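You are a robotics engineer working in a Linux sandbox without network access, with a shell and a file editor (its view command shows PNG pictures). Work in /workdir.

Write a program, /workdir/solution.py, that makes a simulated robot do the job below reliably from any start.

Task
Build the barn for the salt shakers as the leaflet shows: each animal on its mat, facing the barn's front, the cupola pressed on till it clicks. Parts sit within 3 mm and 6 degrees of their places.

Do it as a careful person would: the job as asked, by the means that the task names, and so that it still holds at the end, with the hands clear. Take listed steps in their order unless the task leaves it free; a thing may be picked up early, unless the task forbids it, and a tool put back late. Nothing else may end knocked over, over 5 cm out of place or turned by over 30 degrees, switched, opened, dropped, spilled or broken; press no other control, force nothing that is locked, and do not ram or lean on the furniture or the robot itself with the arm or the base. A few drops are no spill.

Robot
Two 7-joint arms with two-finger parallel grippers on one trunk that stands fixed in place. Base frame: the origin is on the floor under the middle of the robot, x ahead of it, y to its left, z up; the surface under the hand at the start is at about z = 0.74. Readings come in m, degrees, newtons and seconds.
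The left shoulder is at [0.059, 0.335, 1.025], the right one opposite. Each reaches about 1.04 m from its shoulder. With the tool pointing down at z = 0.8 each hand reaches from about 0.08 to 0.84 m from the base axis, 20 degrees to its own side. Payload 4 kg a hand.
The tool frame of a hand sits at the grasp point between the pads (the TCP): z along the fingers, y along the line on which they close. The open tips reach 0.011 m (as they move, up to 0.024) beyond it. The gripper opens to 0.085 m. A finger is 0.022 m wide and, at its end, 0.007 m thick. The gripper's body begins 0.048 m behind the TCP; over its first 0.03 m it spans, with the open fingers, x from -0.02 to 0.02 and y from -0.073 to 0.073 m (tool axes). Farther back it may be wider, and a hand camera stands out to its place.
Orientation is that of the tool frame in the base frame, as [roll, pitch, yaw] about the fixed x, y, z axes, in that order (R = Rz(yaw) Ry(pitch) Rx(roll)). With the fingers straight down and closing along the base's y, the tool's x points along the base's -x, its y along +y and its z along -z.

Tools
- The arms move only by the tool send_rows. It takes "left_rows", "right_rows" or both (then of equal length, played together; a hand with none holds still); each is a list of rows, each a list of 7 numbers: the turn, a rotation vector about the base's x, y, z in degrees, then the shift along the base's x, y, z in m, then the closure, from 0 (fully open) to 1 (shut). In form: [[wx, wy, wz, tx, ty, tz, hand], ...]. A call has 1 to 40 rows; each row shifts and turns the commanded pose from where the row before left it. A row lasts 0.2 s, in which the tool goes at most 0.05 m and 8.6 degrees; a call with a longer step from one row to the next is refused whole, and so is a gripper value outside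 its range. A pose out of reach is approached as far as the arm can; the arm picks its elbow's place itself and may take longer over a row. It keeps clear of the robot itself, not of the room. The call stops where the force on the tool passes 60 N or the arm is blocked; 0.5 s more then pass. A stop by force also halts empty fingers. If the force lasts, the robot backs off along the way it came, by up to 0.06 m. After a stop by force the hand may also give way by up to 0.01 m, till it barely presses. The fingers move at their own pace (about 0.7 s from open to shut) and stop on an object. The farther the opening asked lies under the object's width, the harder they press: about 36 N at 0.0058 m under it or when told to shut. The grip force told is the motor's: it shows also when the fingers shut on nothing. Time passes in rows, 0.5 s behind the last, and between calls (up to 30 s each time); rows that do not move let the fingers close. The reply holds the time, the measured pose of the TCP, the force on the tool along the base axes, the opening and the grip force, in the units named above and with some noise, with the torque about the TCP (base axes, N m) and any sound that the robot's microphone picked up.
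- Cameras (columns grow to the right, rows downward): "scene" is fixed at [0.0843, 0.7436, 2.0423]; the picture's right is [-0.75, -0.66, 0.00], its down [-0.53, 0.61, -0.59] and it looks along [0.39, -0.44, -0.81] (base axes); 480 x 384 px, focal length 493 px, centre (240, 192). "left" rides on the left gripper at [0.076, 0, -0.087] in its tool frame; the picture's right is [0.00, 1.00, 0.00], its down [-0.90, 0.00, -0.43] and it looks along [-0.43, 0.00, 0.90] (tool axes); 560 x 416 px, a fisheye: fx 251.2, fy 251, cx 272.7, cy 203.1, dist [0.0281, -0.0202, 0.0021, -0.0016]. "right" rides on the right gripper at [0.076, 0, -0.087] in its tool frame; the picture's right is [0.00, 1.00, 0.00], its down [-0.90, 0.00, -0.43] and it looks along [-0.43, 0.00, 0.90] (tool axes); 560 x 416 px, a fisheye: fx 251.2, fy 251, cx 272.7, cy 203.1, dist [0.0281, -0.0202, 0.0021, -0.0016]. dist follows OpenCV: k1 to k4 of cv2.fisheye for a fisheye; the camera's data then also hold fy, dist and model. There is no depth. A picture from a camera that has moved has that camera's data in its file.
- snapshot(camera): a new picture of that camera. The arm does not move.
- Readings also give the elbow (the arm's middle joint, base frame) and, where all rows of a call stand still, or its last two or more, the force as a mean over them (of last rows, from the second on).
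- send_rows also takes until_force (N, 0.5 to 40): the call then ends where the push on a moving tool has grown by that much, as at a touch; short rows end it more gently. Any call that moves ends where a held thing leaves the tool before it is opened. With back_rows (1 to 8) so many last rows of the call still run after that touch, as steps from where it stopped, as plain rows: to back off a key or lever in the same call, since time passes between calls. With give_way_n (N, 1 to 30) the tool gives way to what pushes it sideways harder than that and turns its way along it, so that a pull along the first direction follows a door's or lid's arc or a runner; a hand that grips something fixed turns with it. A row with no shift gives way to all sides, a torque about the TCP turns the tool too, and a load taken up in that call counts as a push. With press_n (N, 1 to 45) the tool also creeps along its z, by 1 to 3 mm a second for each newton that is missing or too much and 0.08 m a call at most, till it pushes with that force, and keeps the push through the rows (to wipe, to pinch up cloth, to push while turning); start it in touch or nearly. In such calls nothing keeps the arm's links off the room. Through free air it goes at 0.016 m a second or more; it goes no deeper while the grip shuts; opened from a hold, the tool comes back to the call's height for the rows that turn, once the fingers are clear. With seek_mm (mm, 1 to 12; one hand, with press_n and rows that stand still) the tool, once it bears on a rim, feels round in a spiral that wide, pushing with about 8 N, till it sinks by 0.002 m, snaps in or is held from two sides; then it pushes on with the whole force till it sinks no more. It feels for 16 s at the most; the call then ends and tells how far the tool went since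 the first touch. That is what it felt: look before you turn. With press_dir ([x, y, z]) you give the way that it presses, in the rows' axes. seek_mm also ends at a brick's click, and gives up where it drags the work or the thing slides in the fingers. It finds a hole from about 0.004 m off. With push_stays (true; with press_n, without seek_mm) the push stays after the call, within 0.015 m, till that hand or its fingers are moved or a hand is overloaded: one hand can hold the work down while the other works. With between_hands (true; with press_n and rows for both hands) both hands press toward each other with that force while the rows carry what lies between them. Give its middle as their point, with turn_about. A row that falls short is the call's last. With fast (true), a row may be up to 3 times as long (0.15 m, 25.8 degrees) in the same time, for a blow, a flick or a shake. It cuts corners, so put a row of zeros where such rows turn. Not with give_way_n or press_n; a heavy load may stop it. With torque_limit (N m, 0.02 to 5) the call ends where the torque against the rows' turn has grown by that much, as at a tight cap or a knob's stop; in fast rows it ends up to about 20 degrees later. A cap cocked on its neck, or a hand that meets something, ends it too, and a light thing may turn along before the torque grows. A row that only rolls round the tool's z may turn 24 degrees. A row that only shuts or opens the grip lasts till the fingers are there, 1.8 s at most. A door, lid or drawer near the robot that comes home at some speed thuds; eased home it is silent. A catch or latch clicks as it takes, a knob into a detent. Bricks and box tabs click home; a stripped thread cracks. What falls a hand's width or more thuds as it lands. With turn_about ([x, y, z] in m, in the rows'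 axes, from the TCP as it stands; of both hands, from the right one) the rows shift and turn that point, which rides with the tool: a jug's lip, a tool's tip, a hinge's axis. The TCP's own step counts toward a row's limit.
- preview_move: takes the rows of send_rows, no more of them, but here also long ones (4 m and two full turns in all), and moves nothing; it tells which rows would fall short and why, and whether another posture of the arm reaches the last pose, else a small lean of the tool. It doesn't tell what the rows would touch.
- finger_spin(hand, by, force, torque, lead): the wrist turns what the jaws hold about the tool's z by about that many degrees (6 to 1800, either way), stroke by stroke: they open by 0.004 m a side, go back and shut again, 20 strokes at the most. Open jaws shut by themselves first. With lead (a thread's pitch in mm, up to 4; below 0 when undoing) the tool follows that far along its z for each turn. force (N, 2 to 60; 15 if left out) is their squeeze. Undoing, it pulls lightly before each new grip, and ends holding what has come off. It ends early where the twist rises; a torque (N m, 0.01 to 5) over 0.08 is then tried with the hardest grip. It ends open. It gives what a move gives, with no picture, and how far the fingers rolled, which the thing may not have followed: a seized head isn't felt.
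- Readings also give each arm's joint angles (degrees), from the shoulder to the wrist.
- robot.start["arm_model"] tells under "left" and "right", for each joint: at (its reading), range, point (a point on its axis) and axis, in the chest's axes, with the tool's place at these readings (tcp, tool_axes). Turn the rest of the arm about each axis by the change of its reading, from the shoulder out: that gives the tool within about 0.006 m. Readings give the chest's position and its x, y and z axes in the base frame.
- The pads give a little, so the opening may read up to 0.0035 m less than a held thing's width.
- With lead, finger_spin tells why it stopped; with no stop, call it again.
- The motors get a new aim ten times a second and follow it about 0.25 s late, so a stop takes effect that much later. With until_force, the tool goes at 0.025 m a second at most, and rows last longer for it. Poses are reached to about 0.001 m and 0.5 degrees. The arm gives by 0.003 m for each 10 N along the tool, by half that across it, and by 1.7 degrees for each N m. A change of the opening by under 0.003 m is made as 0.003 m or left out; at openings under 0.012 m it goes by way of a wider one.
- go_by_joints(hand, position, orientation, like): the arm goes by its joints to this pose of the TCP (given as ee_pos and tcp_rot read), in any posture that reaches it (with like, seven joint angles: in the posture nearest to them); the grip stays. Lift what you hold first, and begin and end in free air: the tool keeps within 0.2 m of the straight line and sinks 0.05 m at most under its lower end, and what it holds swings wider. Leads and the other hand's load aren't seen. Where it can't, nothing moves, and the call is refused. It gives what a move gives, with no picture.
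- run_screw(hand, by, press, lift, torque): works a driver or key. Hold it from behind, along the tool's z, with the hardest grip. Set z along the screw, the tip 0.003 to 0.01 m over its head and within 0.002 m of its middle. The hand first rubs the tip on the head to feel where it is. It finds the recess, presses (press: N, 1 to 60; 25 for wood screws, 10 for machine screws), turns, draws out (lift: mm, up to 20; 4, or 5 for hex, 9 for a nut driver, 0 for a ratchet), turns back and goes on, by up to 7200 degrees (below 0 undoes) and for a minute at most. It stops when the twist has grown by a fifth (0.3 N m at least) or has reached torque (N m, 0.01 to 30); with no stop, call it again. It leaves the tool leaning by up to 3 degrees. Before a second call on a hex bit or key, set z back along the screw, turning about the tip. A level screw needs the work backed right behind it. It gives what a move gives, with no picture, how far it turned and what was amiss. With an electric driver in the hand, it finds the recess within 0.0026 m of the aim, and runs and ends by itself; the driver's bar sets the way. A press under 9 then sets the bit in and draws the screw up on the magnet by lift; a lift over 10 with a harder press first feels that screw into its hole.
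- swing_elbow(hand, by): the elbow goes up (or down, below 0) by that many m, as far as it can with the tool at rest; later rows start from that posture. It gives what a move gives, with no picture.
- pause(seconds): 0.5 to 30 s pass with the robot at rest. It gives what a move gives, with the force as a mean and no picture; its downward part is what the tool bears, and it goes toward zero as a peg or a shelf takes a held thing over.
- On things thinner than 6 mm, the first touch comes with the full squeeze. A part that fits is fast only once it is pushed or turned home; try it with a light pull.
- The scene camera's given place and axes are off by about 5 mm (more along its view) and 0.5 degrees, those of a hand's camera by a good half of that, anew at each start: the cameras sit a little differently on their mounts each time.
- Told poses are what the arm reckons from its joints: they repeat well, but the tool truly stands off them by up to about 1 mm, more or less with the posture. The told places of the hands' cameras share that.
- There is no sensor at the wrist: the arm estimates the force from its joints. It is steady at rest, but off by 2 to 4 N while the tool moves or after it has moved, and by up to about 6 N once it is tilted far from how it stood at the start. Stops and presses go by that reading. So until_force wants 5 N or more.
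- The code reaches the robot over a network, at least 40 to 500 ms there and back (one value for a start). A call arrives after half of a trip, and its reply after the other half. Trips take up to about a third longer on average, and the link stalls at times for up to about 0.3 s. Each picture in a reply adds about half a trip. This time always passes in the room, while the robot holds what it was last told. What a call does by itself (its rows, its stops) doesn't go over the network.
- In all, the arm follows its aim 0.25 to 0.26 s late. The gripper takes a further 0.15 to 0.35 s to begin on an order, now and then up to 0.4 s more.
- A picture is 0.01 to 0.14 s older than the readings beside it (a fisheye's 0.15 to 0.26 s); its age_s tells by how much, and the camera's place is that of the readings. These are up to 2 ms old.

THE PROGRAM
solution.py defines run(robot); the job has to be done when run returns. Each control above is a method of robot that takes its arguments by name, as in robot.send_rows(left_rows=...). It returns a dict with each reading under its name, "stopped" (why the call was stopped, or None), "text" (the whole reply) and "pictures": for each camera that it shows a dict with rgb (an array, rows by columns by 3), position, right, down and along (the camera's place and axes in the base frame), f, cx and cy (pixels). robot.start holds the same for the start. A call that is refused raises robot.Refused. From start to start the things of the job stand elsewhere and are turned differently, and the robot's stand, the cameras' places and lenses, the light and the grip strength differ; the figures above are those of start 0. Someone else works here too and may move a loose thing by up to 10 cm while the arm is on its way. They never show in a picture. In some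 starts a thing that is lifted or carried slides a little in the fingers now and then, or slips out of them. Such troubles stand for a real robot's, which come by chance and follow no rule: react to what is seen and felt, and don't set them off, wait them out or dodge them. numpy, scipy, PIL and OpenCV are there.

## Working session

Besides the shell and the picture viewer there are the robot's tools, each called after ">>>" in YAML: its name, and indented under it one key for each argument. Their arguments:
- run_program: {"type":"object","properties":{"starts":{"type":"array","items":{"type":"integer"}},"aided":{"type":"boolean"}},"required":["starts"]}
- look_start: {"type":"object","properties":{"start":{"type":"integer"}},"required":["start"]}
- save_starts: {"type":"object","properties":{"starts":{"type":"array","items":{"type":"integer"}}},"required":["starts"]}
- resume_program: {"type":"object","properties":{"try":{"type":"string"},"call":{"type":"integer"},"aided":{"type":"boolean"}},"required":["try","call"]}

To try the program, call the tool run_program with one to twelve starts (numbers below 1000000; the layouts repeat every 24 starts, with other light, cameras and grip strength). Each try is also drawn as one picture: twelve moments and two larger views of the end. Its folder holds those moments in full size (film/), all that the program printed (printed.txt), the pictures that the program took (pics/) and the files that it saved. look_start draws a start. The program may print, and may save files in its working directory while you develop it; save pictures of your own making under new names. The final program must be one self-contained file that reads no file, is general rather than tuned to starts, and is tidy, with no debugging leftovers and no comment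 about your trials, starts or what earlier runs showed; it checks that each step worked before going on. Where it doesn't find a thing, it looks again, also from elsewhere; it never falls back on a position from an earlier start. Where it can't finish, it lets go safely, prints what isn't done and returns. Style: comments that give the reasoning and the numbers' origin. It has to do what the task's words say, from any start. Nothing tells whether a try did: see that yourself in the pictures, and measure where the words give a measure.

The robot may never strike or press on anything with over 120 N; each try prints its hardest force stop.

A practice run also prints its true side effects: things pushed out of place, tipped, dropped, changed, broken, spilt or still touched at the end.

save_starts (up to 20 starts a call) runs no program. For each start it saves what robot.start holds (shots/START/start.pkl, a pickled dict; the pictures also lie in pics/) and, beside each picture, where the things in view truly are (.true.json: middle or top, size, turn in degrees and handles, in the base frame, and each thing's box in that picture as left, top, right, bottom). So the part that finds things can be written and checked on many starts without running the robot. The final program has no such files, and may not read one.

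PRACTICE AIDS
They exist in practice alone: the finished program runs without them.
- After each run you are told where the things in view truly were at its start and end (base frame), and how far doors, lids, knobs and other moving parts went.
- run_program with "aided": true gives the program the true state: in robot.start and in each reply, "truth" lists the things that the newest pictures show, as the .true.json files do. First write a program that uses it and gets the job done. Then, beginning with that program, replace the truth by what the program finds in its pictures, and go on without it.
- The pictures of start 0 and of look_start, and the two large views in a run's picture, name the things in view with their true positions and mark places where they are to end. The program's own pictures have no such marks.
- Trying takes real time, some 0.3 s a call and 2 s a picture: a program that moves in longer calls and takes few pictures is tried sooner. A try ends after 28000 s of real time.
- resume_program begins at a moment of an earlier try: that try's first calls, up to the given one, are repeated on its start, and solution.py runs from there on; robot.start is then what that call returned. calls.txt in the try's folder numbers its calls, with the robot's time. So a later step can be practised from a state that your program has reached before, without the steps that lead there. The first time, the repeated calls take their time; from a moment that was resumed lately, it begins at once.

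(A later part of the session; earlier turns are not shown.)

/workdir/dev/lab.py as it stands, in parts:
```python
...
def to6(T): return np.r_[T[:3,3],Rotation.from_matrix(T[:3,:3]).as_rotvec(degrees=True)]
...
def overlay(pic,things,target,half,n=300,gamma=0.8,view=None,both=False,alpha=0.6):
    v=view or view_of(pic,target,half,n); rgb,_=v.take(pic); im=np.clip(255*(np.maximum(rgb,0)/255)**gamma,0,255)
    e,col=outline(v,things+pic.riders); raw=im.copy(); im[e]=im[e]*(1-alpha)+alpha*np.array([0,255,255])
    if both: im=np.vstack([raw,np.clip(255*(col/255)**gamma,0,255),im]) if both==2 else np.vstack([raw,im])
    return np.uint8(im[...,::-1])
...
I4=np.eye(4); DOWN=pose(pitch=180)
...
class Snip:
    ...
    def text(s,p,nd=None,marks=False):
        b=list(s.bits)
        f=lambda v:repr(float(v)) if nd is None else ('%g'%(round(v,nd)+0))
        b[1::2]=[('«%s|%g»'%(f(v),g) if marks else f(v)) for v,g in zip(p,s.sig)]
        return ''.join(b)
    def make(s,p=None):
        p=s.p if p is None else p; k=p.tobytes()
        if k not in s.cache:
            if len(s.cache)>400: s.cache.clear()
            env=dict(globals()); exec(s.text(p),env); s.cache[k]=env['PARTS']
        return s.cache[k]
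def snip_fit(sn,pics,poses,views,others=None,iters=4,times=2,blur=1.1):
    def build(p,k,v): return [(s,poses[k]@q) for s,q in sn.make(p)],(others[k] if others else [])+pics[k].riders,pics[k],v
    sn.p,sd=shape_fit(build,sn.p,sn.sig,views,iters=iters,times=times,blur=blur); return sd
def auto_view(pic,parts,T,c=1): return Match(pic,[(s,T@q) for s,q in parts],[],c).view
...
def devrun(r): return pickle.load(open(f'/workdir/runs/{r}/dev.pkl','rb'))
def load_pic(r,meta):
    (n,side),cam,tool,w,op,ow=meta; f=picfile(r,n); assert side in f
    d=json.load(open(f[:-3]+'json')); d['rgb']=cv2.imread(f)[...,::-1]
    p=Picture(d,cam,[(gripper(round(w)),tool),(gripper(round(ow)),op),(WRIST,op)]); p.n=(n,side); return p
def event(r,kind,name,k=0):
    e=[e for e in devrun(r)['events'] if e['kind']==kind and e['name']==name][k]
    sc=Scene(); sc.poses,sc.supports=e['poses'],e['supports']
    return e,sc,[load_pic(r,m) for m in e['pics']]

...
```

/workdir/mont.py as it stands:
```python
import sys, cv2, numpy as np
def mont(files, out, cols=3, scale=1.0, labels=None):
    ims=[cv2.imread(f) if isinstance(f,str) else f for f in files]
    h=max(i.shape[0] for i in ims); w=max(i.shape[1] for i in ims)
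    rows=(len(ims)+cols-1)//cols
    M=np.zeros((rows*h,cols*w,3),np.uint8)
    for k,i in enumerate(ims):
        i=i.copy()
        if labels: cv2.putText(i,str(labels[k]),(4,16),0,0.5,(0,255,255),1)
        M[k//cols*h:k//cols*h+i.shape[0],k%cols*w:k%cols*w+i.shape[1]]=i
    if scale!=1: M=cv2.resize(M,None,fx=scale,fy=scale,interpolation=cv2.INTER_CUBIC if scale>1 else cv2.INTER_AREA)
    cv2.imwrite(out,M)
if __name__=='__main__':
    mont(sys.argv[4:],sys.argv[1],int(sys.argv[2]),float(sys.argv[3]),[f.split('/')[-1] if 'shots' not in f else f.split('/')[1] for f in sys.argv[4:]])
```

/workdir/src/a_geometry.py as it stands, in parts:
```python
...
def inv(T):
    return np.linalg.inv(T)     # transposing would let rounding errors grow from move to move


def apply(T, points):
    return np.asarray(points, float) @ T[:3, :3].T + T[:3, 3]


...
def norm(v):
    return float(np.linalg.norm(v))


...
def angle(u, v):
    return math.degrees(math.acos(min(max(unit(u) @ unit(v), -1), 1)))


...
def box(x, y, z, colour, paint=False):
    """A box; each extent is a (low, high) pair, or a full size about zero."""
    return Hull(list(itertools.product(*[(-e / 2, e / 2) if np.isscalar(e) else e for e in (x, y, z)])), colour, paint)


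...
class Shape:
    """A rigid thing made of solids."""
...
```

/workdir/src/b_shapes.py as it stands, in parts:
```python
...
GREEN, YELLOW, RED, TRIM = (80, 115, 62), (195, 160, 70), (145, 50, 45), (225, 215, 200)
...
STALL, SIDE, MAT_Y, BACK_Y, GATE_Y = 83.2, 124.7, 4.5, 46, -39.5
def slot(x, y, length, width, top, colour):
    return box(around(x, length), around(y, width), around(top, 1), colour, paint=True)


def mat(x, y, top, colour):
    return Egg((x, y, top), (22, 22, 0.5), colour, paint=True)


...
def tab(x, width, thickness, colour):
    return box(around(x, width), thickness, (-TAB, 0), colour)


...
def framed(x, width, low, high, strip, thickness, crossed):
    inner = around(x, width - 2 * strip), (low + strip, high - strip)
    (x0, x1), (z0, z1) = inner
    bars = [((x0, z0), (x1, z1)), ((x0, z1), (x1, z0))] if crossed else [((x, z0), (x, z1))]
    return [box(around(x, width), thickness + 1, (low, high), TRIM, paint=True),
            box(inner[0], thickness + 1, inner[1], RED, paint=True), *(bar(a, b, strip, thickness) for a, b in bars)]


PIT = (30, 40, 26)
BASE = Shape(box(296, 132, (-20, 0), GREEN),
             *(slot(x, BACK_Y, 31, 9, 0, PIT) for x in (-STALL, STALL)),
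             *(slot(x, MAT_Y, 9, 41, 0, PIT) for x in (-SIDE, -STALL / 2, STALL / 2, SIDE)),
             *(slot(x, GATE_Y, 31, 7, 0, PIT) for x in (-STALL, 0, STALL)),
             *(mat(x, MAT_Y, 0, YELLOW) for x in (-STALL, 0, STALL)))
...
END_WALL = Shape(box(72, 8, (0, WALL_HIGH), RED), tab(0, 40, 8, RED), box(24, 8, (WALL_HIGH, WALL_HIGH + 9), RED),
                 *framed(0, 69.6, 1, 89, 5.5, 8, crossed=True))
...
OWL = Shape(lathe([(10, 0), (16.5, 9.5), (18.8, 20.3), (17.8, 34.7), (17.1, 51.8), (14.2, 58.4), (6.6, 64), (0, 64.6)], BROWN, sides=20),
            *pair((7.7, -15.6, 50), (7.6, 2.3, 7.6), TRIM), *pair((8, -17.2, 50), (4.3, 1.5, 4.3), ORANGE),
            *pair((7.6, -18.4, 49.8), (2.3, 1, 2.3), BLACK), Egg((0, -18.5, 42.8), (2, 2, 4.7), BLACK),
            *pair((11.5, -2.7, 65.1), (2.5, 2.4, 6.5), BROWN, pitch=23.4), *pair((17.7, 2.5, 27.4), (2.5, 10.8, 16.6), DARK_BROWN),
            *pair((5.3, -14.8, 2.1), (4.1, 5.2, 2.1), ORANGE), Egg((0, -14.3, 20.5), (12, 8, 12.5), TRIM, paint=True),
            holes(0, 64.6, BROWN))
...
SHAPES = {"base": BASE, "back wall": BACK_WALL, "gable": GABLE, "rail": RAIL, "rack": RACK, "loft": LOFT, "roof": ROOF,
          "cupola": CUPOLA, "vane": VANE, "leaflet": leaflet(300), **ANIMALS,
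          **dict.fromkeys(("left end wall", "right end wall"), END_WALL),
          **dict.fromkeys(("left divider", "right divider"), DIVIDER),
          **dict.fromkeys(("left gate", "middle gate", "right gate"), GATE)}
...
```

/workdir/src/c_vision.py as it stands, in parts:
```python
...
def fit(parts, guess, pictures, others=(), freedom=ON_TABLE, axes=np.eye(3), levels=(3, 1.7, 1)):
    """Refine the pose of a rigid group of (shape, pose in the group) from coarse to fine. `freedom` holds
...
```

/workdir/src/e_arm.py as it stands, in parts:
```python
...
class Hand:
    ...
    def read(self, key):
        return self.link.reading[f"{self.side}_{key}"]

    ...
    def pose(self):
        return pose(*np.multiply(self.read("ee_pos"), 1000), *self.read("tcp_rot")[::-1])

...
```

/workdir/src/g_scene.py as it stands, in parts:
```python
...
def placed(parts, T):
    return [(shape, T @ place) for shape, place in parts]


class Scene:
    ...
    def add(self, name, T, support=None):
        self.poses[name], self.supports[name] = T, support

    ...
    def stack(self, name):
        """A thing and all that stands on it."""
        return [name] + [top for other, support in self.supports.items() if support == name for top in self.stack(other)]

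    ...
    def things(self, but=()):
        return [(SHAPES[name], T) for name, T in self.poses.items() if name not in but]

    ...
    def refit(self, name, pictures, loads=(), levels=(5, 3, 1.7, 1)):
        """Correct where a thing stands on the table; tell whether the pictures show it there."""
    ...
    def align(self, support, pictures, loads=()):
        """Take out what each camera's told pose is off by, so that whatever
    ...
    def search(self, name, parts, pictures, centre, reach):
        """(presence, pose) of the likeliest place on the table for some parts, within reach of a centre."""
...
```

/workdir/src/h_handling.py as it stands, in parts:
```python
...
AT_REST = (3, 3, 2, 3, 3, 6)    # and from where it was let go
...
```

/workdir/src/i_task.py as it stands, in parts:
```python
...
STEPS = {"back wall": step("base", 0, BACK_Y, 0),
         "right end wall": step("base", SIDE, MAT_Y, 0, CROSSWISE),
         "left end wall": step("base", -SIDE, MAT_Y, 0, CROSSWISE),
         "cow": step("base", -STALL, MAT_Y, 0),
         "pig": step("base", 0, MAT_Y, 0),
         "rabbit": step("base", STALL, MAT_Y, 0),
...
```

```bash
cd /workdir; cat > t.py <<'E'
exec(open('dev/lab.py').read())
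ims=[]
e,sc,p=event('017_start27','refit','vane',0)
ims.append(overlay(p[0],sc.things(),sc.poses['vane'][:3,3],70,400))
e,sc,p=event('017_start33','aftermath','owl',0)
ims.append(overlay(p[0],sc.things()+[(OWL,e['T'])],e['T'][:3,3]+(0,0,20),110,400))
e,sc,p=event('017_start41','refit','base',0)
ims.append(overlay(p[0],sc.things(),sc.poses['base'][:3,3],110,400))
e,sc,p=event('017_start41','refit','base',1)
ims.append(overlay(p[0],sc.things(),sc.poses['base'][:3,3],110,400))
e,sc,p=event('017_start41','aftermath','base',0)
ims.append(overlay(p[0],sc.things()+[(BASE,e['T'])],e['T'][:3,3],210,400))
im=cv2.imread('runs/017_start41/film.png'); ims.append(cv2.resize(im[600:1000,90:570],(400,400)))
cv2.imwrite('v/a.png',np.vstack([np.hstack(ims[:3]),np.hstack(ims[3:])]))
E
python t.py
```

```text
(no output)
```

View /workdir/v/a.png

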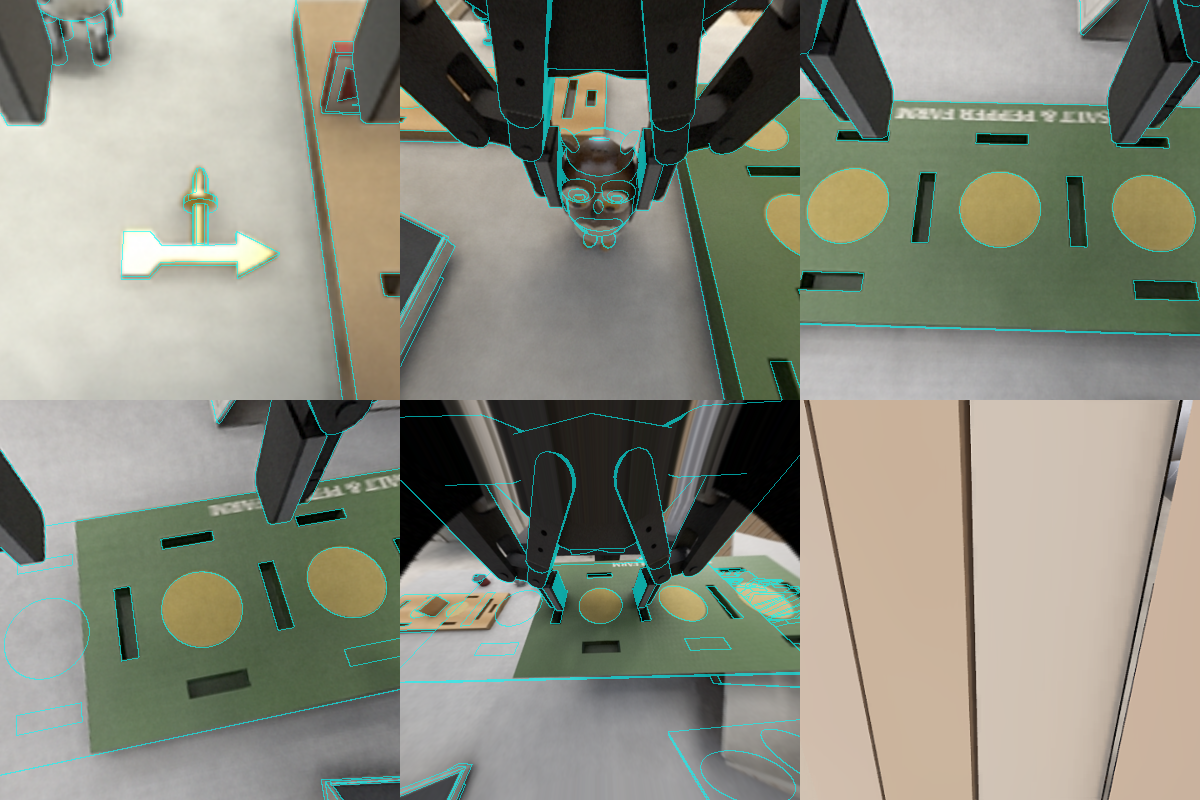

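```bash
cd /workdir; awk '$1>=66 && $1<=92' runs/017_start43/log.txt | cut -c1-150; grep -h -A9 "GRIP base" runs/017_start{25,38,42,37}/log.txt | grep -A2 "w7[34]" | cut -c1-130 | head -40; python - <<'E'
import cv2,numpy as np,glob
f=sorted(glob.glob('runs/017_start29/film/*.png')); print(f[-3:])
im=cv2.imread('runs/017_start29/film.png')
cv2.imwrite('v/a.png',np.hstack([cv2.resize(cv2.imread(f[-1]),(640,512)),cv2.resize(im[600:1000,70:570],(640,512))]))
E
```

```text
  66  186.8    . r 10 {'until_force': 8} [640.3 -40.1 771.8] F [ 0.7  0.9 -4.2] w73.9 q [ 55  56  32  89 -11  19 -40] 
  66  186.8 lower True above -0.2
  67  188.0    . r 1  [640.  -40.3 771.7] F [-0.4 -0.1 -0.2] w73.9 q [ 55  56  32  89 -11  19 -41] 
  68  191.2    . r 13  [605.6 -33.8 839.2] F [-1.1  1.4 -4.2] w76.8 q [ 61  47  36  93  -9  25 -42] 
  69  195.8    . l 19  [650.8 118.3 909.4] F [ 0.1 -1.  -0.9] w84.7 q [ -6  48 -11  75 -42  59   3] 
  72  200.3    . l 19  [ 369.8  490.1 1110.6] F [ 0.9  1.  -0.5] w84.7 q [-29   5  -1  89   0  86  58] 
  72  200.3 refit base True p0.88 moved [-1.   0.9  0.  -0.2] at [639.8 -40.6 760.   79.9]
  73  207.5    . r 31  [640.1 -39.8 847.2] F [ 1.4  0.8 -1.9] w76.8 q [ 17  59 -26  52  23  74 132] 
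  74  207.5 refit base True p0.92 moved [0.4 0.1 0.  0.1] at [639.7 -40.2 760.   80. ]
  74  207.5 GRIP base right tip [ 0.   0.  -6.3] w 74.2 lean 0 open 76 margin 8.0
  75  209.1    . r 4  [640.1 -39.8 847.2] F [ 1.4  0.7 -1.8] w76.8 q [ 17  59 -26  52  23  74 132] 
  76  212.6    . r 15 {'until_force': 7} [640.3 -39.2 777. ] F [-0.9  0.5 -2.3] w76.8 q [ 17  64 -25  55  25  66 131] 
  77  214.5    . r 8 {'until_force': 7} [640.4 -38.6 772.8] F [ 0.7 -0.4 -1.9] w76.0 q [ 17  64 -25  55  25  65 131] stopped in row 6 (right hand): th
  78  215.2    . r 1  [640.5 -38.6 773. ] F [ 0.9 -0.6 -2. ] w76.0 q [ 17  64 -25  55  25  65 131] 
  79  217.2    . r 7  [640.7 -39.3 847.2] F [ 0.5  0.3 -2.1] w75.7 q [ 17  60 -26  51  24  74 132] 
  79  217.2 !! grip the fingers did not get down beside the base
  79  217.2 !! take the fingers did not get down beside the base
  79  217.2 !! lay_base the fingers did not get down beside the base
  79  217.2 ===== lay_base
  80  220.1    . r 5  [640.7 -39.4 846.7] F [ 0.6  0.6 -2.4] w75.7 q [ 17  60 -26  51  24  74 132] 
  81  220.1 refit base True p0.93 moved [0.9 0.1 0.  0. ] at [639.8 -39.2 760.   80. ]
  81  220.1 GRIP base right tip [ 0.   0.  -6.3] w 74.2 lean 0 open 76 margin 8.0
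  82  221.7    . r 4  [640.3 -38.4 846.4] F [ 0.5  0.4 -2.4] w75.7 q [ 17  60 -26  51  24  74 132] 
  83  225.2    . r 15 {'until_force': 7} [640.3 -38.5 776.5] F [-0.4  0.2 -2.2] w75.7 q [ 17  64 -25  54  25  66 131] 
  84  227.5    . r 8 {'until_force': 7} [640.4 -38.5 768.8] F [ 0.2  0.  -0.3] w76.0 q [ 17  64 -25  55  25  65 131] stopped in row 8 (right hand): th
  85  228.2    . r 1  [640.3 -38.4 768.8] F [ 0.5  0.6 -1.4] w76.0 q [ 17  64 -25  55  25  65 131] 
  86  229.9    . r 1  [640.8 -38.8 769.4] F [-1.  -0.1 -1.4] w73.9 q [ 17  65 -25  54  25  66 131] 
  87  231.3    . r 4  [640.5 -38.3 784.9] F [ 2.1  1.1 -5.8] w73.9 q [ 17  64 -26  54  25  67 131] 
  88  238.7    . r 34  [609.7 -24.9 884.9] F [ 1.6  0.2 -6.7] w73.9 q [ 32  51   8  56  -6  73 -25] 
  89  243.4    . r 21 {'until_force': 7} [609.5 -25.1 784.4] F [ 0.4  0.1 -5.6] w73.9 q [ 32  58   7  62  -7  61 -25] 
  90  246.0    . r 10 {'until_force': 8} [610.  -25.2 769.7] F [ 0.1  0.2 -0.5] w73.9 q [ 32  59   7  63  -7  59 -25] 
  90  246.0 lower True above 0.3
  91  248.1    . r 1  [609.9 -25.3 770.1] F [ 1.8 -0.5 -2.4] w76.8 q [ 32  59   7  63  -7  59 -25] 
  92  251.1    . r 12  [609.7 -25.4 845.5] F [-0.4  0.7 -3.1] w76.8 q [ 32  54   7  59  -6  68 -25] 
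  74  219.3    . r 1  [811.7   0.6 771.7] F [-4.4 -1.6  7. ] w74.0 q [ 13  79  -9  23 -18  61  61] 
  75  221.2    . r 4  [811.7   0.8 783.1] F [-1.5  0.2 -7.8] w74.0 q [ 14  78  -9  23 -17  62  60] 
  76  227.2    . r 27  [570.6 -10.  833.9] F [-0.3  0.9 -7.5] w74.0 q [ 73  56  50  85 -17  42 -61] 
  77  230.0    . r 11 {'until_force': 7} [571.1  -9.8 787.7] F [-0.2  0.5 -5.8] w74.0 q [ 72  60  48  86 -18  38 -62] 
  78  232.5    . r 10 {'until_force': 8} [571.2  -9.7 771.1] F [ 0.5  1.  -4.8] w74.0 q [ 72  62  48  86 -20  36 -61] 
--
  59  190.1 GRIP base right tip [ 0.   4.8 -3.9] w 74.2 lean 18 open 76 margin 8.0
--
  64  201.2    . r 1  [747.  -61.4 773.2] F [0.4 0.4 4.6] w74.1 q [ 13  71  -7  37 -11  66  71] 
  65  202.8    . r 4  [747.4 -61.3 789.2] F [ 0.8 -0.5 -3. ] w74.1 q [ 13  70  -6  37 -11  67  70] 
  66  207.7    . r 21  [609.8 -25.9 813.5] F [ 0.4  0.  -3.7] w74.1 q [ 49  49  27  84 -18  36 -20] 
  67  209.7    . r 6 {'until_force': 7} [610.3 -26.  788.5] F [ 0.9 -0.2 -4.4] w74.1 q [ 48  51  26  85 -18  33 -20] 
  68  212.4    . r 10 {'until_force': 8} [610.1 -26.3 772.8] F [-0.7 -0.3 -2.1] w74.1 q [ 48  53  26  86 -21  31 -18] 
--
  43  136.3 GRIP base right tip [ 0.   3.3 -4.7] w 74.2 lean 12 open 76 margin 8.0
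--
  48  146.3    . r 1  [ 739.7 -158.   770.6] F [-0.4  0.2  4.9] w73.9 q [  17   66   22   49  -35   66 -100] 
  49  147.6    . r 4  [ 739.5 -157.7  786.3] F [-1.5  0.9 -5. ] w73.9 q [  17   65   22   48  -34   67 -101] 
  50  156.4    . r 40  [ 609.4 -103.1  911.8] F [ 0.4  0.4 -4.3] w73.9 q [ 13  40 -18  78  16  55  77] 
  51  159.3    . r 12  [568.6 -85.2 911.7] F [ 0.1  1.1 -4.6] w73.9 q [ 10  38 -33  86  33  55 128] 
  52  165.1    . r 26 {'until_force': 7} [568.3 -85.6 786.3] F [ 0.4 -0.8 -2.7] w73.9 q [ 14  48 -24  93  40  38 119] 
--
  77  233.8 GRIP base left tip [ 0.   1.7 -5.5] w 74.2 lean 6 open 76 margin 8.0
--
  82  244.9    . l 1  [689.7  61.  769.3] F [ 0.4 -1.4  5.8] w74.1 q [ 15  66 -18  48  12  64  60] 
  83  246.7    . l 4  [689.5  60.8 781. ] F [ 1.3 -2.  -5. ] w74.1 q [ 15  66 -18  48  12  66  60] 
  84  251.3    . l 18  [568.1   7.  806.1] F [ 0.6 -0.3 -2.4] w74.1 q [ 36  49   4  77  -1  48 -22] 
  85  253.0    . l 4  [569.2   5.  806.4] F [ 1.4 -0.7 -4.1] w74.1 q [ 36  49   4  77  -1  49 -22] 
  86  255.0    . l 6 {'until_force': 7} [568.5   5.  785.2] F [ 0.7  1.3 -5.4] w74.1 q [ 36  51   4  78  -1  46 -22] 
['runs/017_start29/film/09_232s.png', 'runs/017_start29/film/10_258s.png', 'runs/017_start29/film/11_298s.png']
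```

View /workdir/v/a.png

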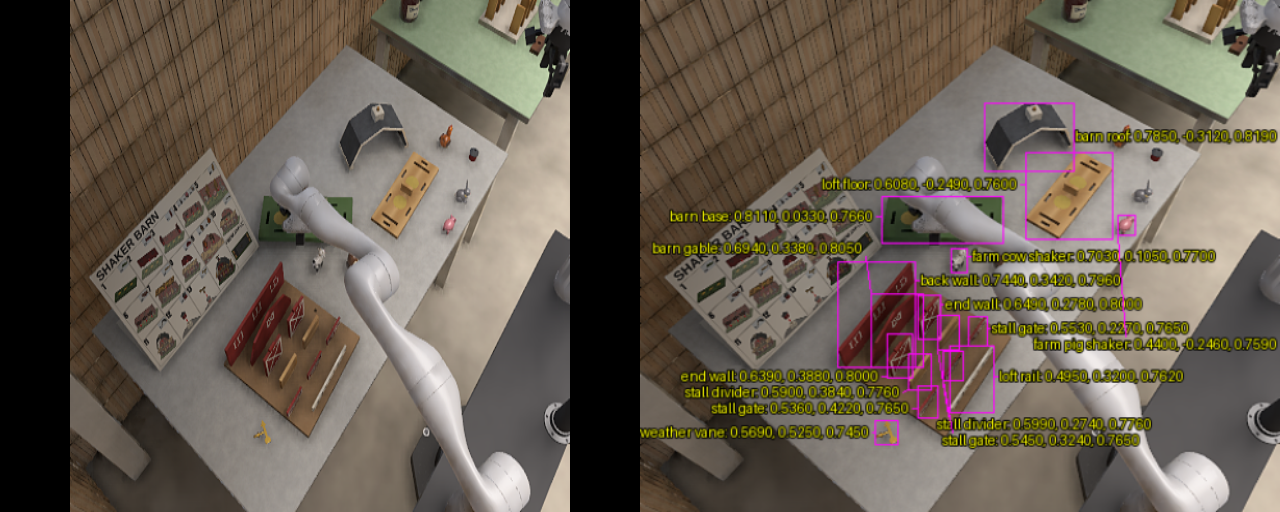

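```bash
cd /workdir
python - <<'E'
import glob,re,collections,numpy as np
d=collections.defaultdict(list)
for f in glob.glob('runs/01[1-7]*/log.txt'):
    for l in open(f):
        m=re.search(r'(refit|measure) (.*?) (True|views.*?) p(\d\.\d+)',l)
        if m: d[m[1],m[2]].append(float(m[4]))
for k in sorted(d): v=np.sort(d[k]); print(k,len(v),v[:5],np.median(v))
E
grep "refit base" runs/016*/log.txt | cut -c1-40 | tr '\n' ' '
cat > t.py <<'E'
exec(open('dev/lab.py').read())
import collections
best=collections.defaultdict(list)
for r in sorted(os.listdir('runs')):
    if not os.path.exists(f'runs/{r}/dev.pkl') or r<'011' or r[:3] in('012','013','014','015'): continue
    for e in devrun(r)['events']:
        if e['kind'] not in('refit','measure'): continue
        for name in('back wall','gable','middle gate','left end wall'):
            if name in e['poses']:
                T=e['poses'][name]
                for m in e['pics']:
                    c=apply(inv(T),m[1][:3,3])-SHAPES[name].middle; l=apply(inv(m[1]),apply(T,SHAPES[name].middle))
                    if c[1]>0 and angle(l,(0,-.25,1))<45: best[name].append((c[1]/norm(c)**2,r,m,T))
ims=[]
for name,v in best.items():
    v.sort(key=lambda a:-a[0]); seen=set(); row=[]
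    for s,r,m,T in v:
        if (r,m[0]) in seen: continue
        seen.add((r,m[0])); p=load_pic(r,m); p.riders=[]
        row.append(overlay(p,[],apply(T,SHAPES[name].middle),SHAPES[name].radius*1.1,280))
        if len(row)==2: break
    ims.append(np.vstack(row)); print(name,len(v))
cv2.imwrite('v/a.png',np.hstack(ims))
E
python t.py
```

```text
('measure', 'back wall') 24 [0.86 0.88 0.89 0.89 0.89] 0.91
('measure', 'base') 4 [0.89 0.9  0.91 0.94] 0.905
('measure', 'cow') 10 [0.58 0.59 0.59 0.61 0.62] 0.63
('measure', 'cupola') 5 [0.84 0.86 0.86 0.87 0.87] 0.86
('measure', 'gable') 8 [0.85 0.85 0.85 0.86 0.89] 0.875
('measure', 'hen') 8 [0.57 0.58 0.59 0.59 0.64] 0.615
('measure', 'left divider') 8 [0.61 0.72 0.76 0.81 0.82] 0.815
('measure', 'left end wall') 24 [0.87 0.87 0.88 0.88 0.88] 0.925
('measure', 'left gate') 8 [0.81 0.83 0.84 0.84 0.85] 0.845
('measure', 'loft') 20 [0.76 0.83 0.84 0.84 0.85] 0.89
('measure', 'middle gate') 8 [0.79 0.8  0.8  0.85 0.86] 0.855
('measure', 'owl') 9 [0.54 0.68 0.68 0.69 0.69] 0.69
('measure', 'pig') 9 [0.7  0.7  0.71 0.73 0.76] 0.76
('measure', 'rabbit') 11 [0.59 0.61 0.63 0.64 0.66] 0.67
('measure', 'rail') 7 [0.76 0.76 0.81 0.81 0.83] 0.81
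('measure', 'right divider') 8 [0.59 0.66 0.76 0.77 0.79] 0.78
('measure', 'right end wall') 31 [0.89 0.9  0.9  0.9  0.9 ] 0.92
('measure', 'right gate') 8 [0.75 0.82 0.83 0.83 0.84] 0.835
('measure', 'roof') 6 [0.85 0.86 0.86 0.89 0.89] 0.875
('measure', 'vane') 2 [0.8  0.85] 0.825
('refit', 'base') 244 [0.52 0.61 0.63 0.64 0.64] 0.86
('refit', 'cow') 21 [0.52 0.53 0.55 0.57 0.58] 0.63
('refit', 'cupola') 5 [0.9  0.92 0.92 0.92 0.94] 0.92
('refit', 'hen') 9 [0.75 0.76 0.8  0.8  0.81] 0.81
('refit', 'loft') 8 [0.82 0.83 0.86 0.86 0.86] 0.86
('refit', 'owl') 26 [0.55 0.56 0.56 0.56 0.57] 0.695
('refit', 'pig') 21 [0.59 0.61 0.66 0.67 0.69] 0.74
('refit', 'rabbit') 5 [0.69 0.74 0.75 0.75 0.8 ] 0.75
('refit', 'rack') 62 [0.67 0.68 0.69 0.72 0.72] 0.805
('refit', 'roof') 3 [0.91 0.92 0.92] 0.92
('refit', 'vane') 12 [0.69 0.79 0.8  0.81 0.85] 0.85
 271  723.5 refit base True p0.86 moved   278  737.4 refit base True p0.89 moved   290  770.3 refit base True p0.74 moved   297  785.5 refit base True p0.74 moved   312  827.6 refit base True p0.81 moved   321  849.0 refit base True p0.82 moved   332  878.8 refit base True p0.75 moved   339  893.9 refit base True p0.78 moved   351  926.2 refit base True p0.78 moved   359  941.8 refit base True p0.78 moved   372  980.2 refit base True p0.84 moved   380  995.4 refit base True p0.87 moved   392 1026.2 refit base True p0.86 moved   402 1047.3 refit base True p0.84 moved   404 1049.9 refit base True p0.83 moved  back wall 164
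gable 65
middle gate 260
left end wall 188
```

View /workdir/v/a.png

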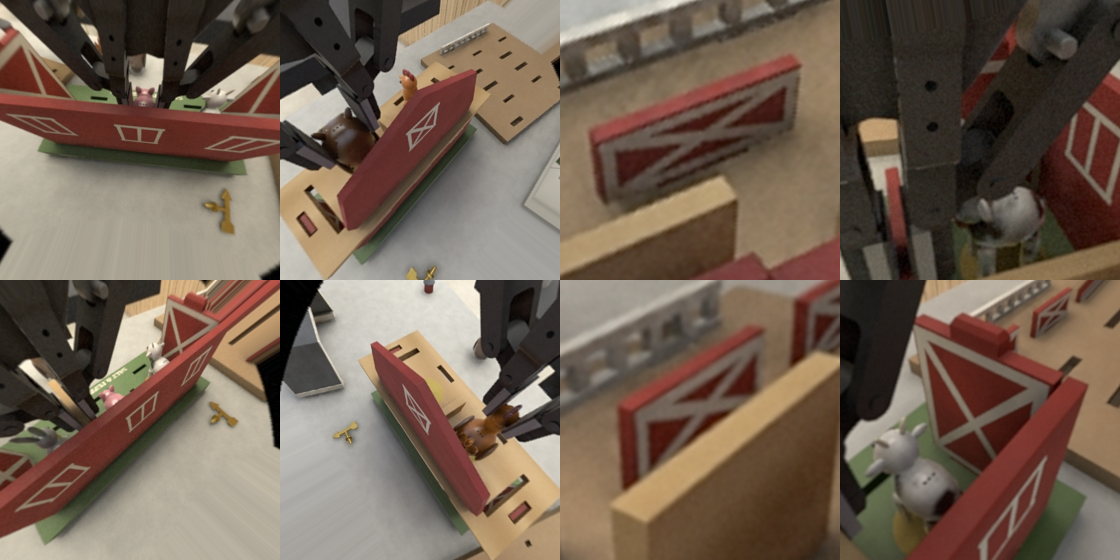

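```bash
cd /workdir; grep -H "refit \(base\|rack\) True p0.[3-6]" runs/01[1-7]*/log.txt | cut -c1-130; grep -H "refit .* False" runs/01[1-7]*/log.txt | grep -v start27 | cut -c1-130; cat > t.py <<'E'
exec(open('dev/lab.py').read())
ims=[]
for r in ('017_start35','017_start25'):
    e,sc,p=event(r,'measure','right end wall',2 if r[-2:]=='35' else 1)
    print(to6(inv(sc.poses['base']@STEPS['right end wall'].places[0])@e['T']))
    ims.append(np.vstack([overlay(q,sc.things()+[(END_WALL,e['T'])],apply(e['T'],(0,0,40)),75,420) for q in p]))
im=cv2.imread('runs/010_start6/film.png'); ims.append(np.vstack([cv2.resize(im[600:1000,70:570],(520,420)),cv2.resize(im[600:1000,690:1230],(520,420))]))
cv2.imwrite('v/a.png',np.hstack(ims))
E
python t.py
```

```text
runs/011_start0/log.txt: 332  941.4 refit base True p0.64 moved [-0.1  1.7  0.   1.7] at [592.3  36.3 759.2 -78.5]
runs/011_start0/log.txt: 342  961.6 refit base True p0.52 moved [-3.8 -1.8  0.   5.5] at [589.9  39.8 759.2 -75.3]
runs/011_start4/log.txt: 368 1000.0 refit base True p0.61 moved [ 0.3 -0.2  0.   0.2] at [591.2 -56.5 759.7 -79.9]
runs/013_start15/log.txt: 281  746.7 refit rack True p0.67 moved [-0.  -0.3  0.  -0.1] at [537.2 283.2 756.  -96.3]
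runs/013_start15/log.txt: 338  891.7 refit base True p0.64 moved [0.2 1.3 0.  0.2] at [563.  -44.9 760.  -83.4]
runs/015_start15/log.txt: 281  747.5 refit rack True p0.69 moved [-0.6 -0.2  0.  -0. ] at [537.4 283.7 756.  -96.2]
runs/016_start15/log.txt: 281  747.6 refit rack True p0.68 moved [-0.1 -0.3  0.  -0.1] at [537.2 283.2 756.  -96.3]
runs/017_start41/log.txt:  47  144.1 refit base True p0.63 moved [-15.4   3.8   0.    0.3] at [ 703.6 -130.9  760.  -175.4]
runs/017_start41/log.txt:  49  146.2 refit base True p0.64 moved [-0.   0.1  0.   0.1] at [ 703.6 -131.   760.  -175.3]
runs/011_start4/log.txt:  75  223.8 refit base False p0.34 moved [0. 0. 0. 0.] at [872.4 -87.5 760.  127. ]
runs/013_start15/log.txt: 340  894.1 refit base False p0.41 moved [0.  0.  0.  0.2] at [563.  -44.9 760.  -83.4]
runs/017_start35/log.txt:  31   99.9 refit pig False p0.05 moved [ 0.  0.  0. -0.] at [529.1  67.4 740.  -60.4]
[   0.21    2.36    0.36    0.24    1.64 -179.99]
[  0.84   1.81  -0.07   0.09  -1.99 179.97]
```

View /workdir/v/a.png

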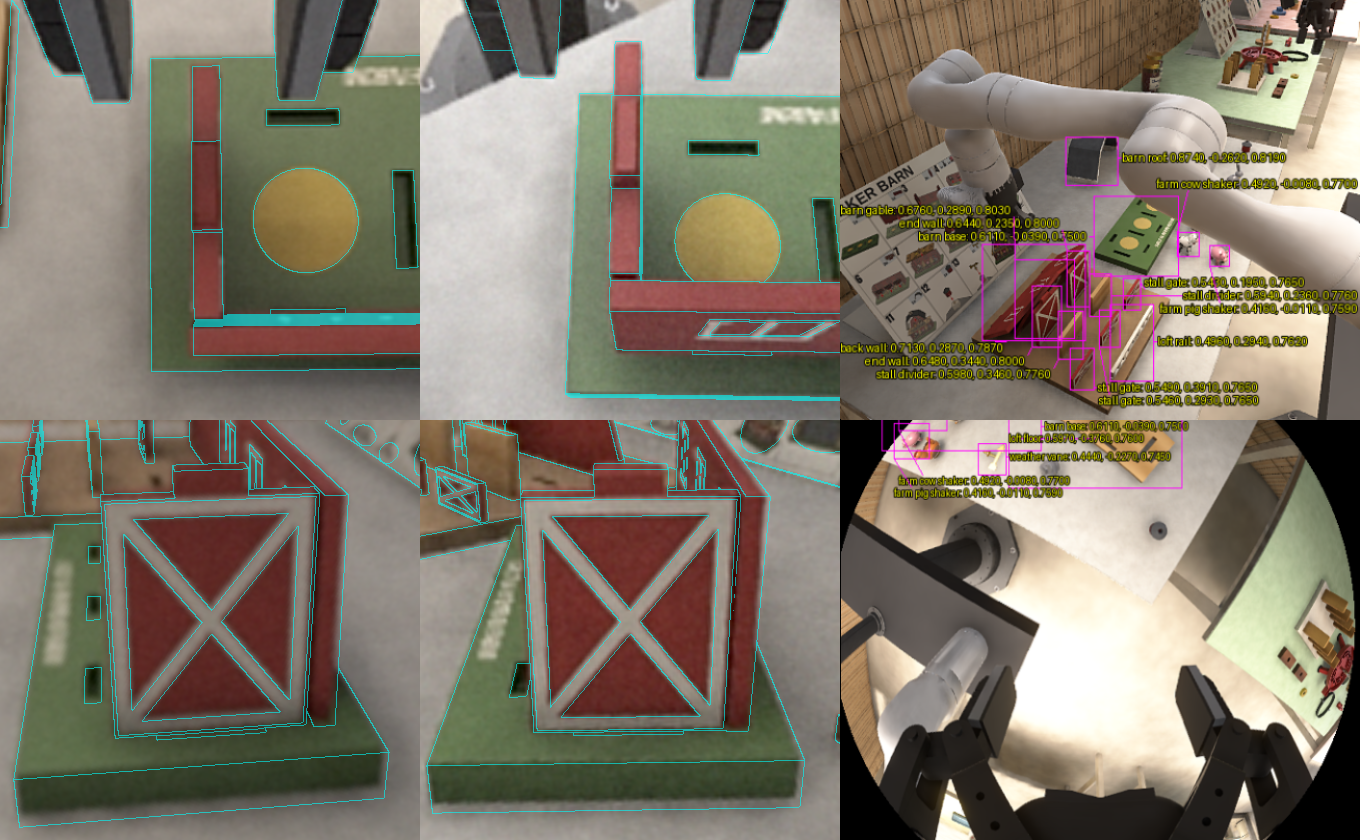

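```bash
cd /workdir; cat > t.py <<'E'
exec(open('dev/lab.py').read())
src='''PARTS=[(Shape(box(«296|2», «132|2», (-«20|3», 0), GREEN),
             *(slot(x, «46|1», «31|1», «9|1», 0, PIT) for x in (-STALL, STALL)),
             *(slot(x, «4.5|1», «9|1», «41|1», 0, PIT) for x in (-«124.7|1», -«41.6|1», «41.6|1», «124.7|1»)),
             *(slot(x, «-39.5|1», «31|1», «7|1», 0, PIT) for x in (-STALL, 0, STALL)),
             *(mat(x, MAT_Y, 0, YELLOW) for x in (-STALL, 0, STALL))),I4)]'''
sn=Snip(src); pics=[];poses=[];others=[]
for r in ('017_start25','017_start35','017_start37','017_start38','017_start42','017_start43','017_start40'):
    for e in devrun(r)['events']:
        if e['kind']=='refit' and e['name']=='base' and len(e['pics'])==2 and not e['loads']:
            sc=Scene(); sc.poses,sc.supports=e['poses'],e['supports']
            if len(sc.stack('base'))>1: continue
            for m in e['pics']: pics.append(load_pic(r,m)); poses.append(sc.poses['base']); others.append(sc.things(['base']))
            break
print(len(pics))
for _ in range(2):
    poses=[fit(sn.make(),T,[p],o,freedom=(2,2,1,.3,.3,1),levels=(3,1.7,1)).pose for p,T,o in zip(pics,poses,others)]
    views=[auto_view(p,sn.make(),T) for p,T in zip(pics,poses)]
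    sd=snip_fit(sn,pics,poses,views,others=others,iters=2,times=1)
print(sn.text(sn.p,1)); print(sd); print([round(T[2,3],1) for T in poses])
ims=[overlay(p,[(BASE,T)],apply(T,(sx*140,-60,-10)),45,300,both=True) for p,T in list(zip(pics,poses))[1::2][:4] for sx in [np.sign(apply(inv(T),p.camera[:3,3])[0])]]
cv2.imwrite('v/a.png',np.hstack(ims))
E
time python t.py
```

```text
14
0 score 0.867 max step 0.90
1 score 0.869 max step 0.75
0 score 0.872 max step 0.80
1 score 0.873 max step 0.65
PARTS=[(Shape(box(295.9, 132.2, (-19.1, 0), GREEN),
             *(slot(x, 46.1, 31.1, 9, 0, PIT) for x in (-STALL, STALL)),
             *(slot(x, 4.7, 9, 41, 0, PIT) for x in (-124.7, -41.5, 41.6, 124.7)),
             *(slot(x, -39.3, 31, 7, 0, PIT) for x in (-STALL, 0, STALL)),
             *(mat(x, MAT_Y, 0, YELLOW) for x in (-STALL, 0, STALL))),I4)]
[0.06 0.04 0.12 0.06 0.18 0.08 0.08 0.06 0.11 0.07 0.07 0.07 0.07 0.05 0.17 0.08]
[np.float64(759.0), np.float64(759.2), np.float64(759.6), np.float64(760.7), np.float64(759.1), np.float64(759.0), np.float64(761.2), np.float64(759.1), np.float64(759.4), np.float64(759.9), np.float64(759.9), np.float64(759.3), np.float64(759.2), np.float64(759.3)]
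real	0m47.040s
user	0m45.685s
sys	0m0.376s
```

View /workdir/v/a.png

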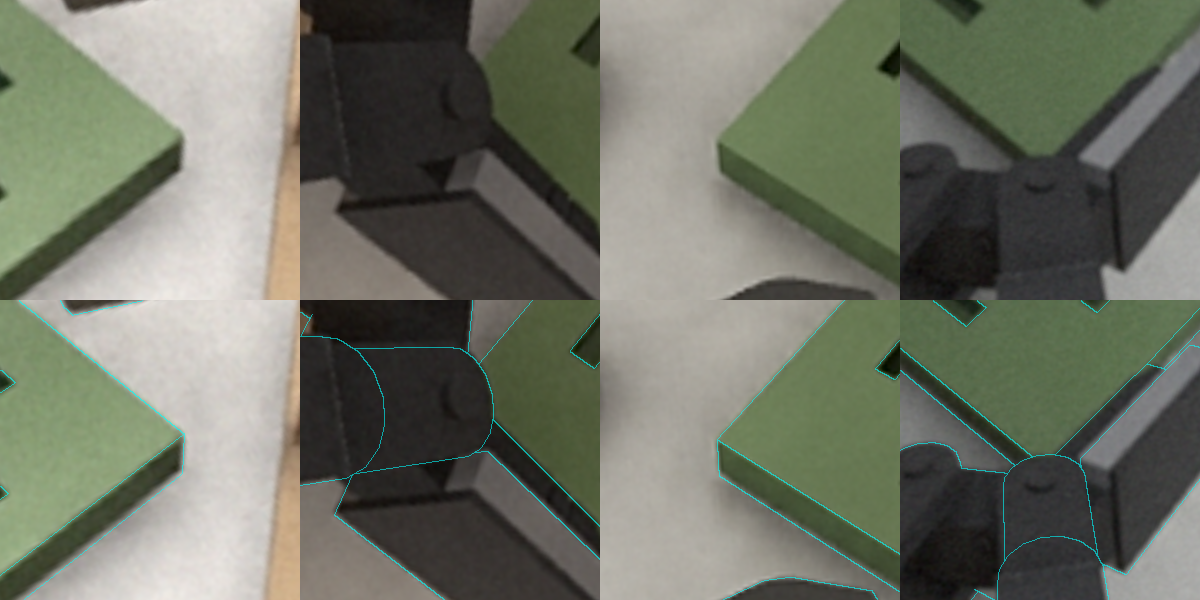

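```bash
cd /workdir; cat > t.py <<'E'
exec(open('dev/lab.py').read())
ims=[]
for r,k in (('017_start35',2),('017_start25',1),('017_start43',1)):
    name='right end wall'
    e,sc,p=event(r,'guess',name,k); thing=[(END_WALL,I4)]
    rel=lambda T:to6(inv(sc.poses['base']@STEPS[name].places[0])@T)
    print(r,'guess',rel(e['T']))
    g=fit(thing,e['T'],p,sc.things(),AT_REST,levels=(5,3,1.7)).pose; print('first',rel(g))
    sc.refit('base',p,placed(thing,g),levels=(3,1.7)); print('refit',rel(g))
    c0=[q.camera for q in p]; sc.align('base',p,placed(thing,g))
    for a,q in zip(c0,p): print(' cam',to6(inv(a)@q.camera),'dist',norm(a[:3,3]-g[:3,3]).__round__())
    f=fit(thing,g,p,sc.things(),AT_REST,levels=(1.7,1)); print('final',rel(f.pose),f.doubt)
    for q in p: f1=fit(thing,g,[q],sc.things(),AT_REST,levels=(1.7,1)); print('  single',rel(f1.pose),f1.doubt)
    N=sc.poses['base']@STEPS[name].places[0]
    ims.append(np.vstack([overlay(q,sc.things()+[(END_WALL,N)],apply(N,(0,0,40)),75,440) for q in p]))
cv2.imwrite('v/a.png',np.hstack(ims))
E
time python t.py
```

```text
017_start35 guess [   0.08    0.6     0.37    0.27    0.15 -179.99]
first [ -0.69   2.13   1.08  -0.29  -1.62 179.99]
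refit [  -0.3     2.26    1.08    0.29    1.62 -179.96]
 cam [ 0.04  0.11  0.36  0.04 -0.04 -0.  ] dist 272
 cam [ 0.23 -0.23 -0.28  0.08  0.05  0.06] dist 306
final [   0.21    2.36    0.36    0.24    1.64 -179.99] [0.29 0.61 0.18 0.38 0.26 0.45]
  single [  -0.12    1.74    1.06    0.2     1.08 -179.89] [2.37 2.08 1.58 1.27 1.65 0.47]
  single [  0.29   2.63   0.2   -0.26  -1.51 179.55] [0.43 0.92 0.58 0.74 0.32 1.45]
017_start25 guess [   0.83   -0.38    0.25    0.04   -0.31 -179.86]
first [ -0.17   1.67   0.2   -0.04  -1.41 179.93]
refit [  0.25   1.56   0.2   -0.04  -1.41 179.95]
 cam [ 0.54  0.22 -0.59 -0.01 -0.11  0.  ] dist 259
 cam [-0.03 -0.07 -0.42  0.02 -0.1   0.04] dist 305
final [  0.84   1.81  -0.07   0.09  -1.99 179.97] [0.42 0.58 0.17 0.37 0.31 0.39]
  single [   0.88    1.06   -0.09    0.04    1.23 -179.89] [2.12 2.09 1.57 1.29 1.31 0.41]
  single [  0.83   1.91  -0.13   0.12  -1.89 179.95] [0.59 0.79 0.53 0.69 0.48 1.62]
017_start43 guess [ 0.06 -0.19  0.18 -0.1  -0.29  0.1 ]
first [-1.01  1.86  0.04  1.   -0.17  0.15]
refit [-0.69  2.03  0.04  1.   -0.17  0.21]
 cam [ 0.45  0.21 -0.31 -0.03 -0.1   0.04] dist 262
 cam [ 0.15 -0.4  -0.63  0.1  -0.07  0.09] dist 302
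final [ 0.51  2.13 -0.12  1.21 -0.22  0.2 ] [0.28 0.65 0.18 0.4  0.25 0.38]
  single [-0.4   1.68 -0.26  0.91  0.21  0.21] [2.41 1.97 1.39 1.21 1.68 0.4 ]
  single [ 0.63  2.44 -0.36  0.94 -0.23 -0.22] [0.44 0.96 0.59 0.79 0.32 1.52]
real	0m3.196s
user	0m2.948s
sys	0m0.221s
```

View /workdir/v/a.png

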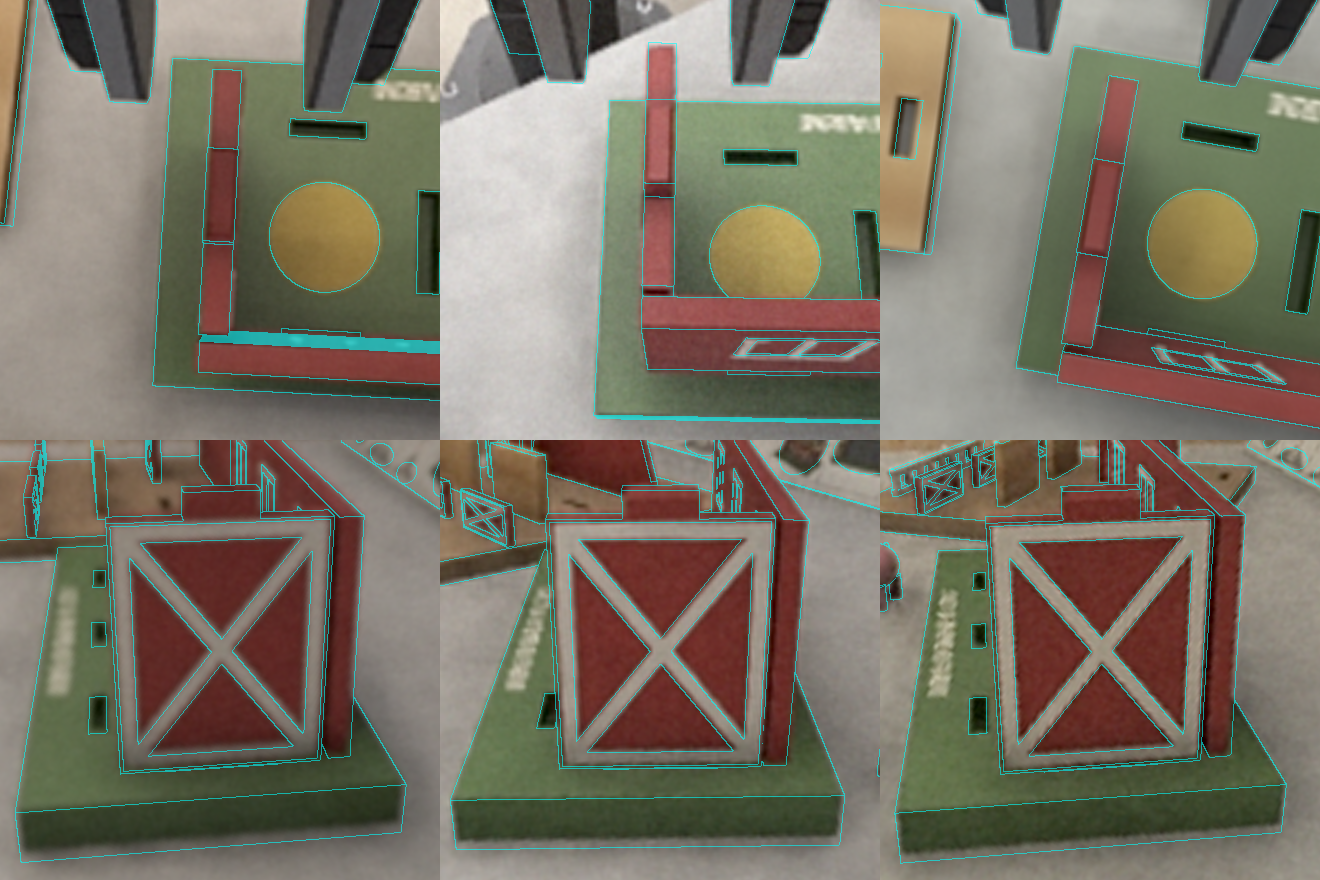

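```bash
cd /workdir; cat > t.py <<'E'
exec(open('dev/lab.py').read())
src='''EW=Shape(box(«72|1», 8, (0, «90|1»), RED), tab(0, 40, 8, RED), box(«24|1», 8, (89, «99|1»), RED), *framed(0, «69.6|1», «1|1», «89|1», «5.5|1», 8, crossed=True))
BW=Shape(box(«257|1», 8, (0, «89|1»), RED), *(s for x in (-«83.2|1», 0, «83.2|1») for s in framed(x, «36|1», «43.5|1», «77|1», «3.5|1», 8, crossed=False)))
PARTS=[(Shape(box(«296|2», «132|2», (-«18|3», 0), GREEN),*BASE.solids[1:]),I4),(BW,pose(0,«46|1»))]+[(EW,pose(s*«124.7|1»,«4.6|1»,0,90)) for s in (-1,1)]'''
sn=Snip(src); pics=[];poses=[];others=[]
for r in ('017_start25','017_start32','017_start37','017_start38','017_start42','017_start43','017_start40'):
    e,sc,p=event(r,'measure','left end wall',-1)
    for q in p: pics.append(q); poses.append(sc.poses['base']); others.append(sc.things(sc.stack('base')))
print(len(pics),[round(90-angle(p.camera[:3,3]-T[:3,3],(0,0,1))) for p,T in zip(pics,poses)])
for _ in range(2):
    poses=[fit(sn.make(),T,[p],o,freedom=(2,2,2,.5,.5,1),levels=(3,1.7,1)).pose for p,T,o in zip(pics,poses,others)]
    views=[auto_view(p,sn.make(),T) for p,T in zip(pics,poses)]
    sd=snip_fit(sn,pics,poses,views,others=others,iters=2,times=1)
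print(sn.text(sn.p,1)); print(sd); print(np.array([T[2,3] for T in poses]))
ims=[overlay(p,placed(sn.make(),T),apply(T,(-140,0,10)),80,330,both=True) for p,T in list(zip(pics,poses))[1::2][:4]]
cv2.imwrite('v/a.png',np.hstack(ims))
E
time python t.py
```

```text
14 [59, 49, 60, 49, 59, 46, 59, 67, 60, 67, 60, 48, 60, 46]
0 score 0.840 max step 1.31
1 score 0.844 max step 1.00
0 score 0.846 max step 0.50
1 score 0.846 max step 0.28
EW=Shape(box(71.7, 8, (0, 89.9), RED), tab(0, 40, 8, RED), box(23.3, 8, (89, 98.1), RED), *framed(0, 69.5, 1.5, 88.5, 5.3, 8, crossed=True))
BW=Shape(box(257.5, 8, (0, 89), RED), *(s for x in (-83, 0, 83) for s in framed(x, 35.6, 43.9, 77.2, 3.3, 8, crossed=False)))
PARTS=[(Shape(box(295.8, 132, (-18, 0), GREEN),*BASE.solids[1:]),I4),(BW,pose(0,46.1))]+[(EW,pose(s*124.8,4.5,0,90)) for s in (-1,1)]
[0.12 0.1  0.31 0.17 0.07 0.08 0.05 0.05 0.26 0.05 0.08 0.09 0.1  0.09 0.07 0.07 0.12 0.07 0.3  0.03 0.03 0.03]
[759.88 760.29 759.69 760.16 759.47 760.01 758.82 762.17 760.15 760.34 760.41 760.53 759.92 760.63]
real	1m32.952s
user	1m31.108s
sys	0m0.344s
```

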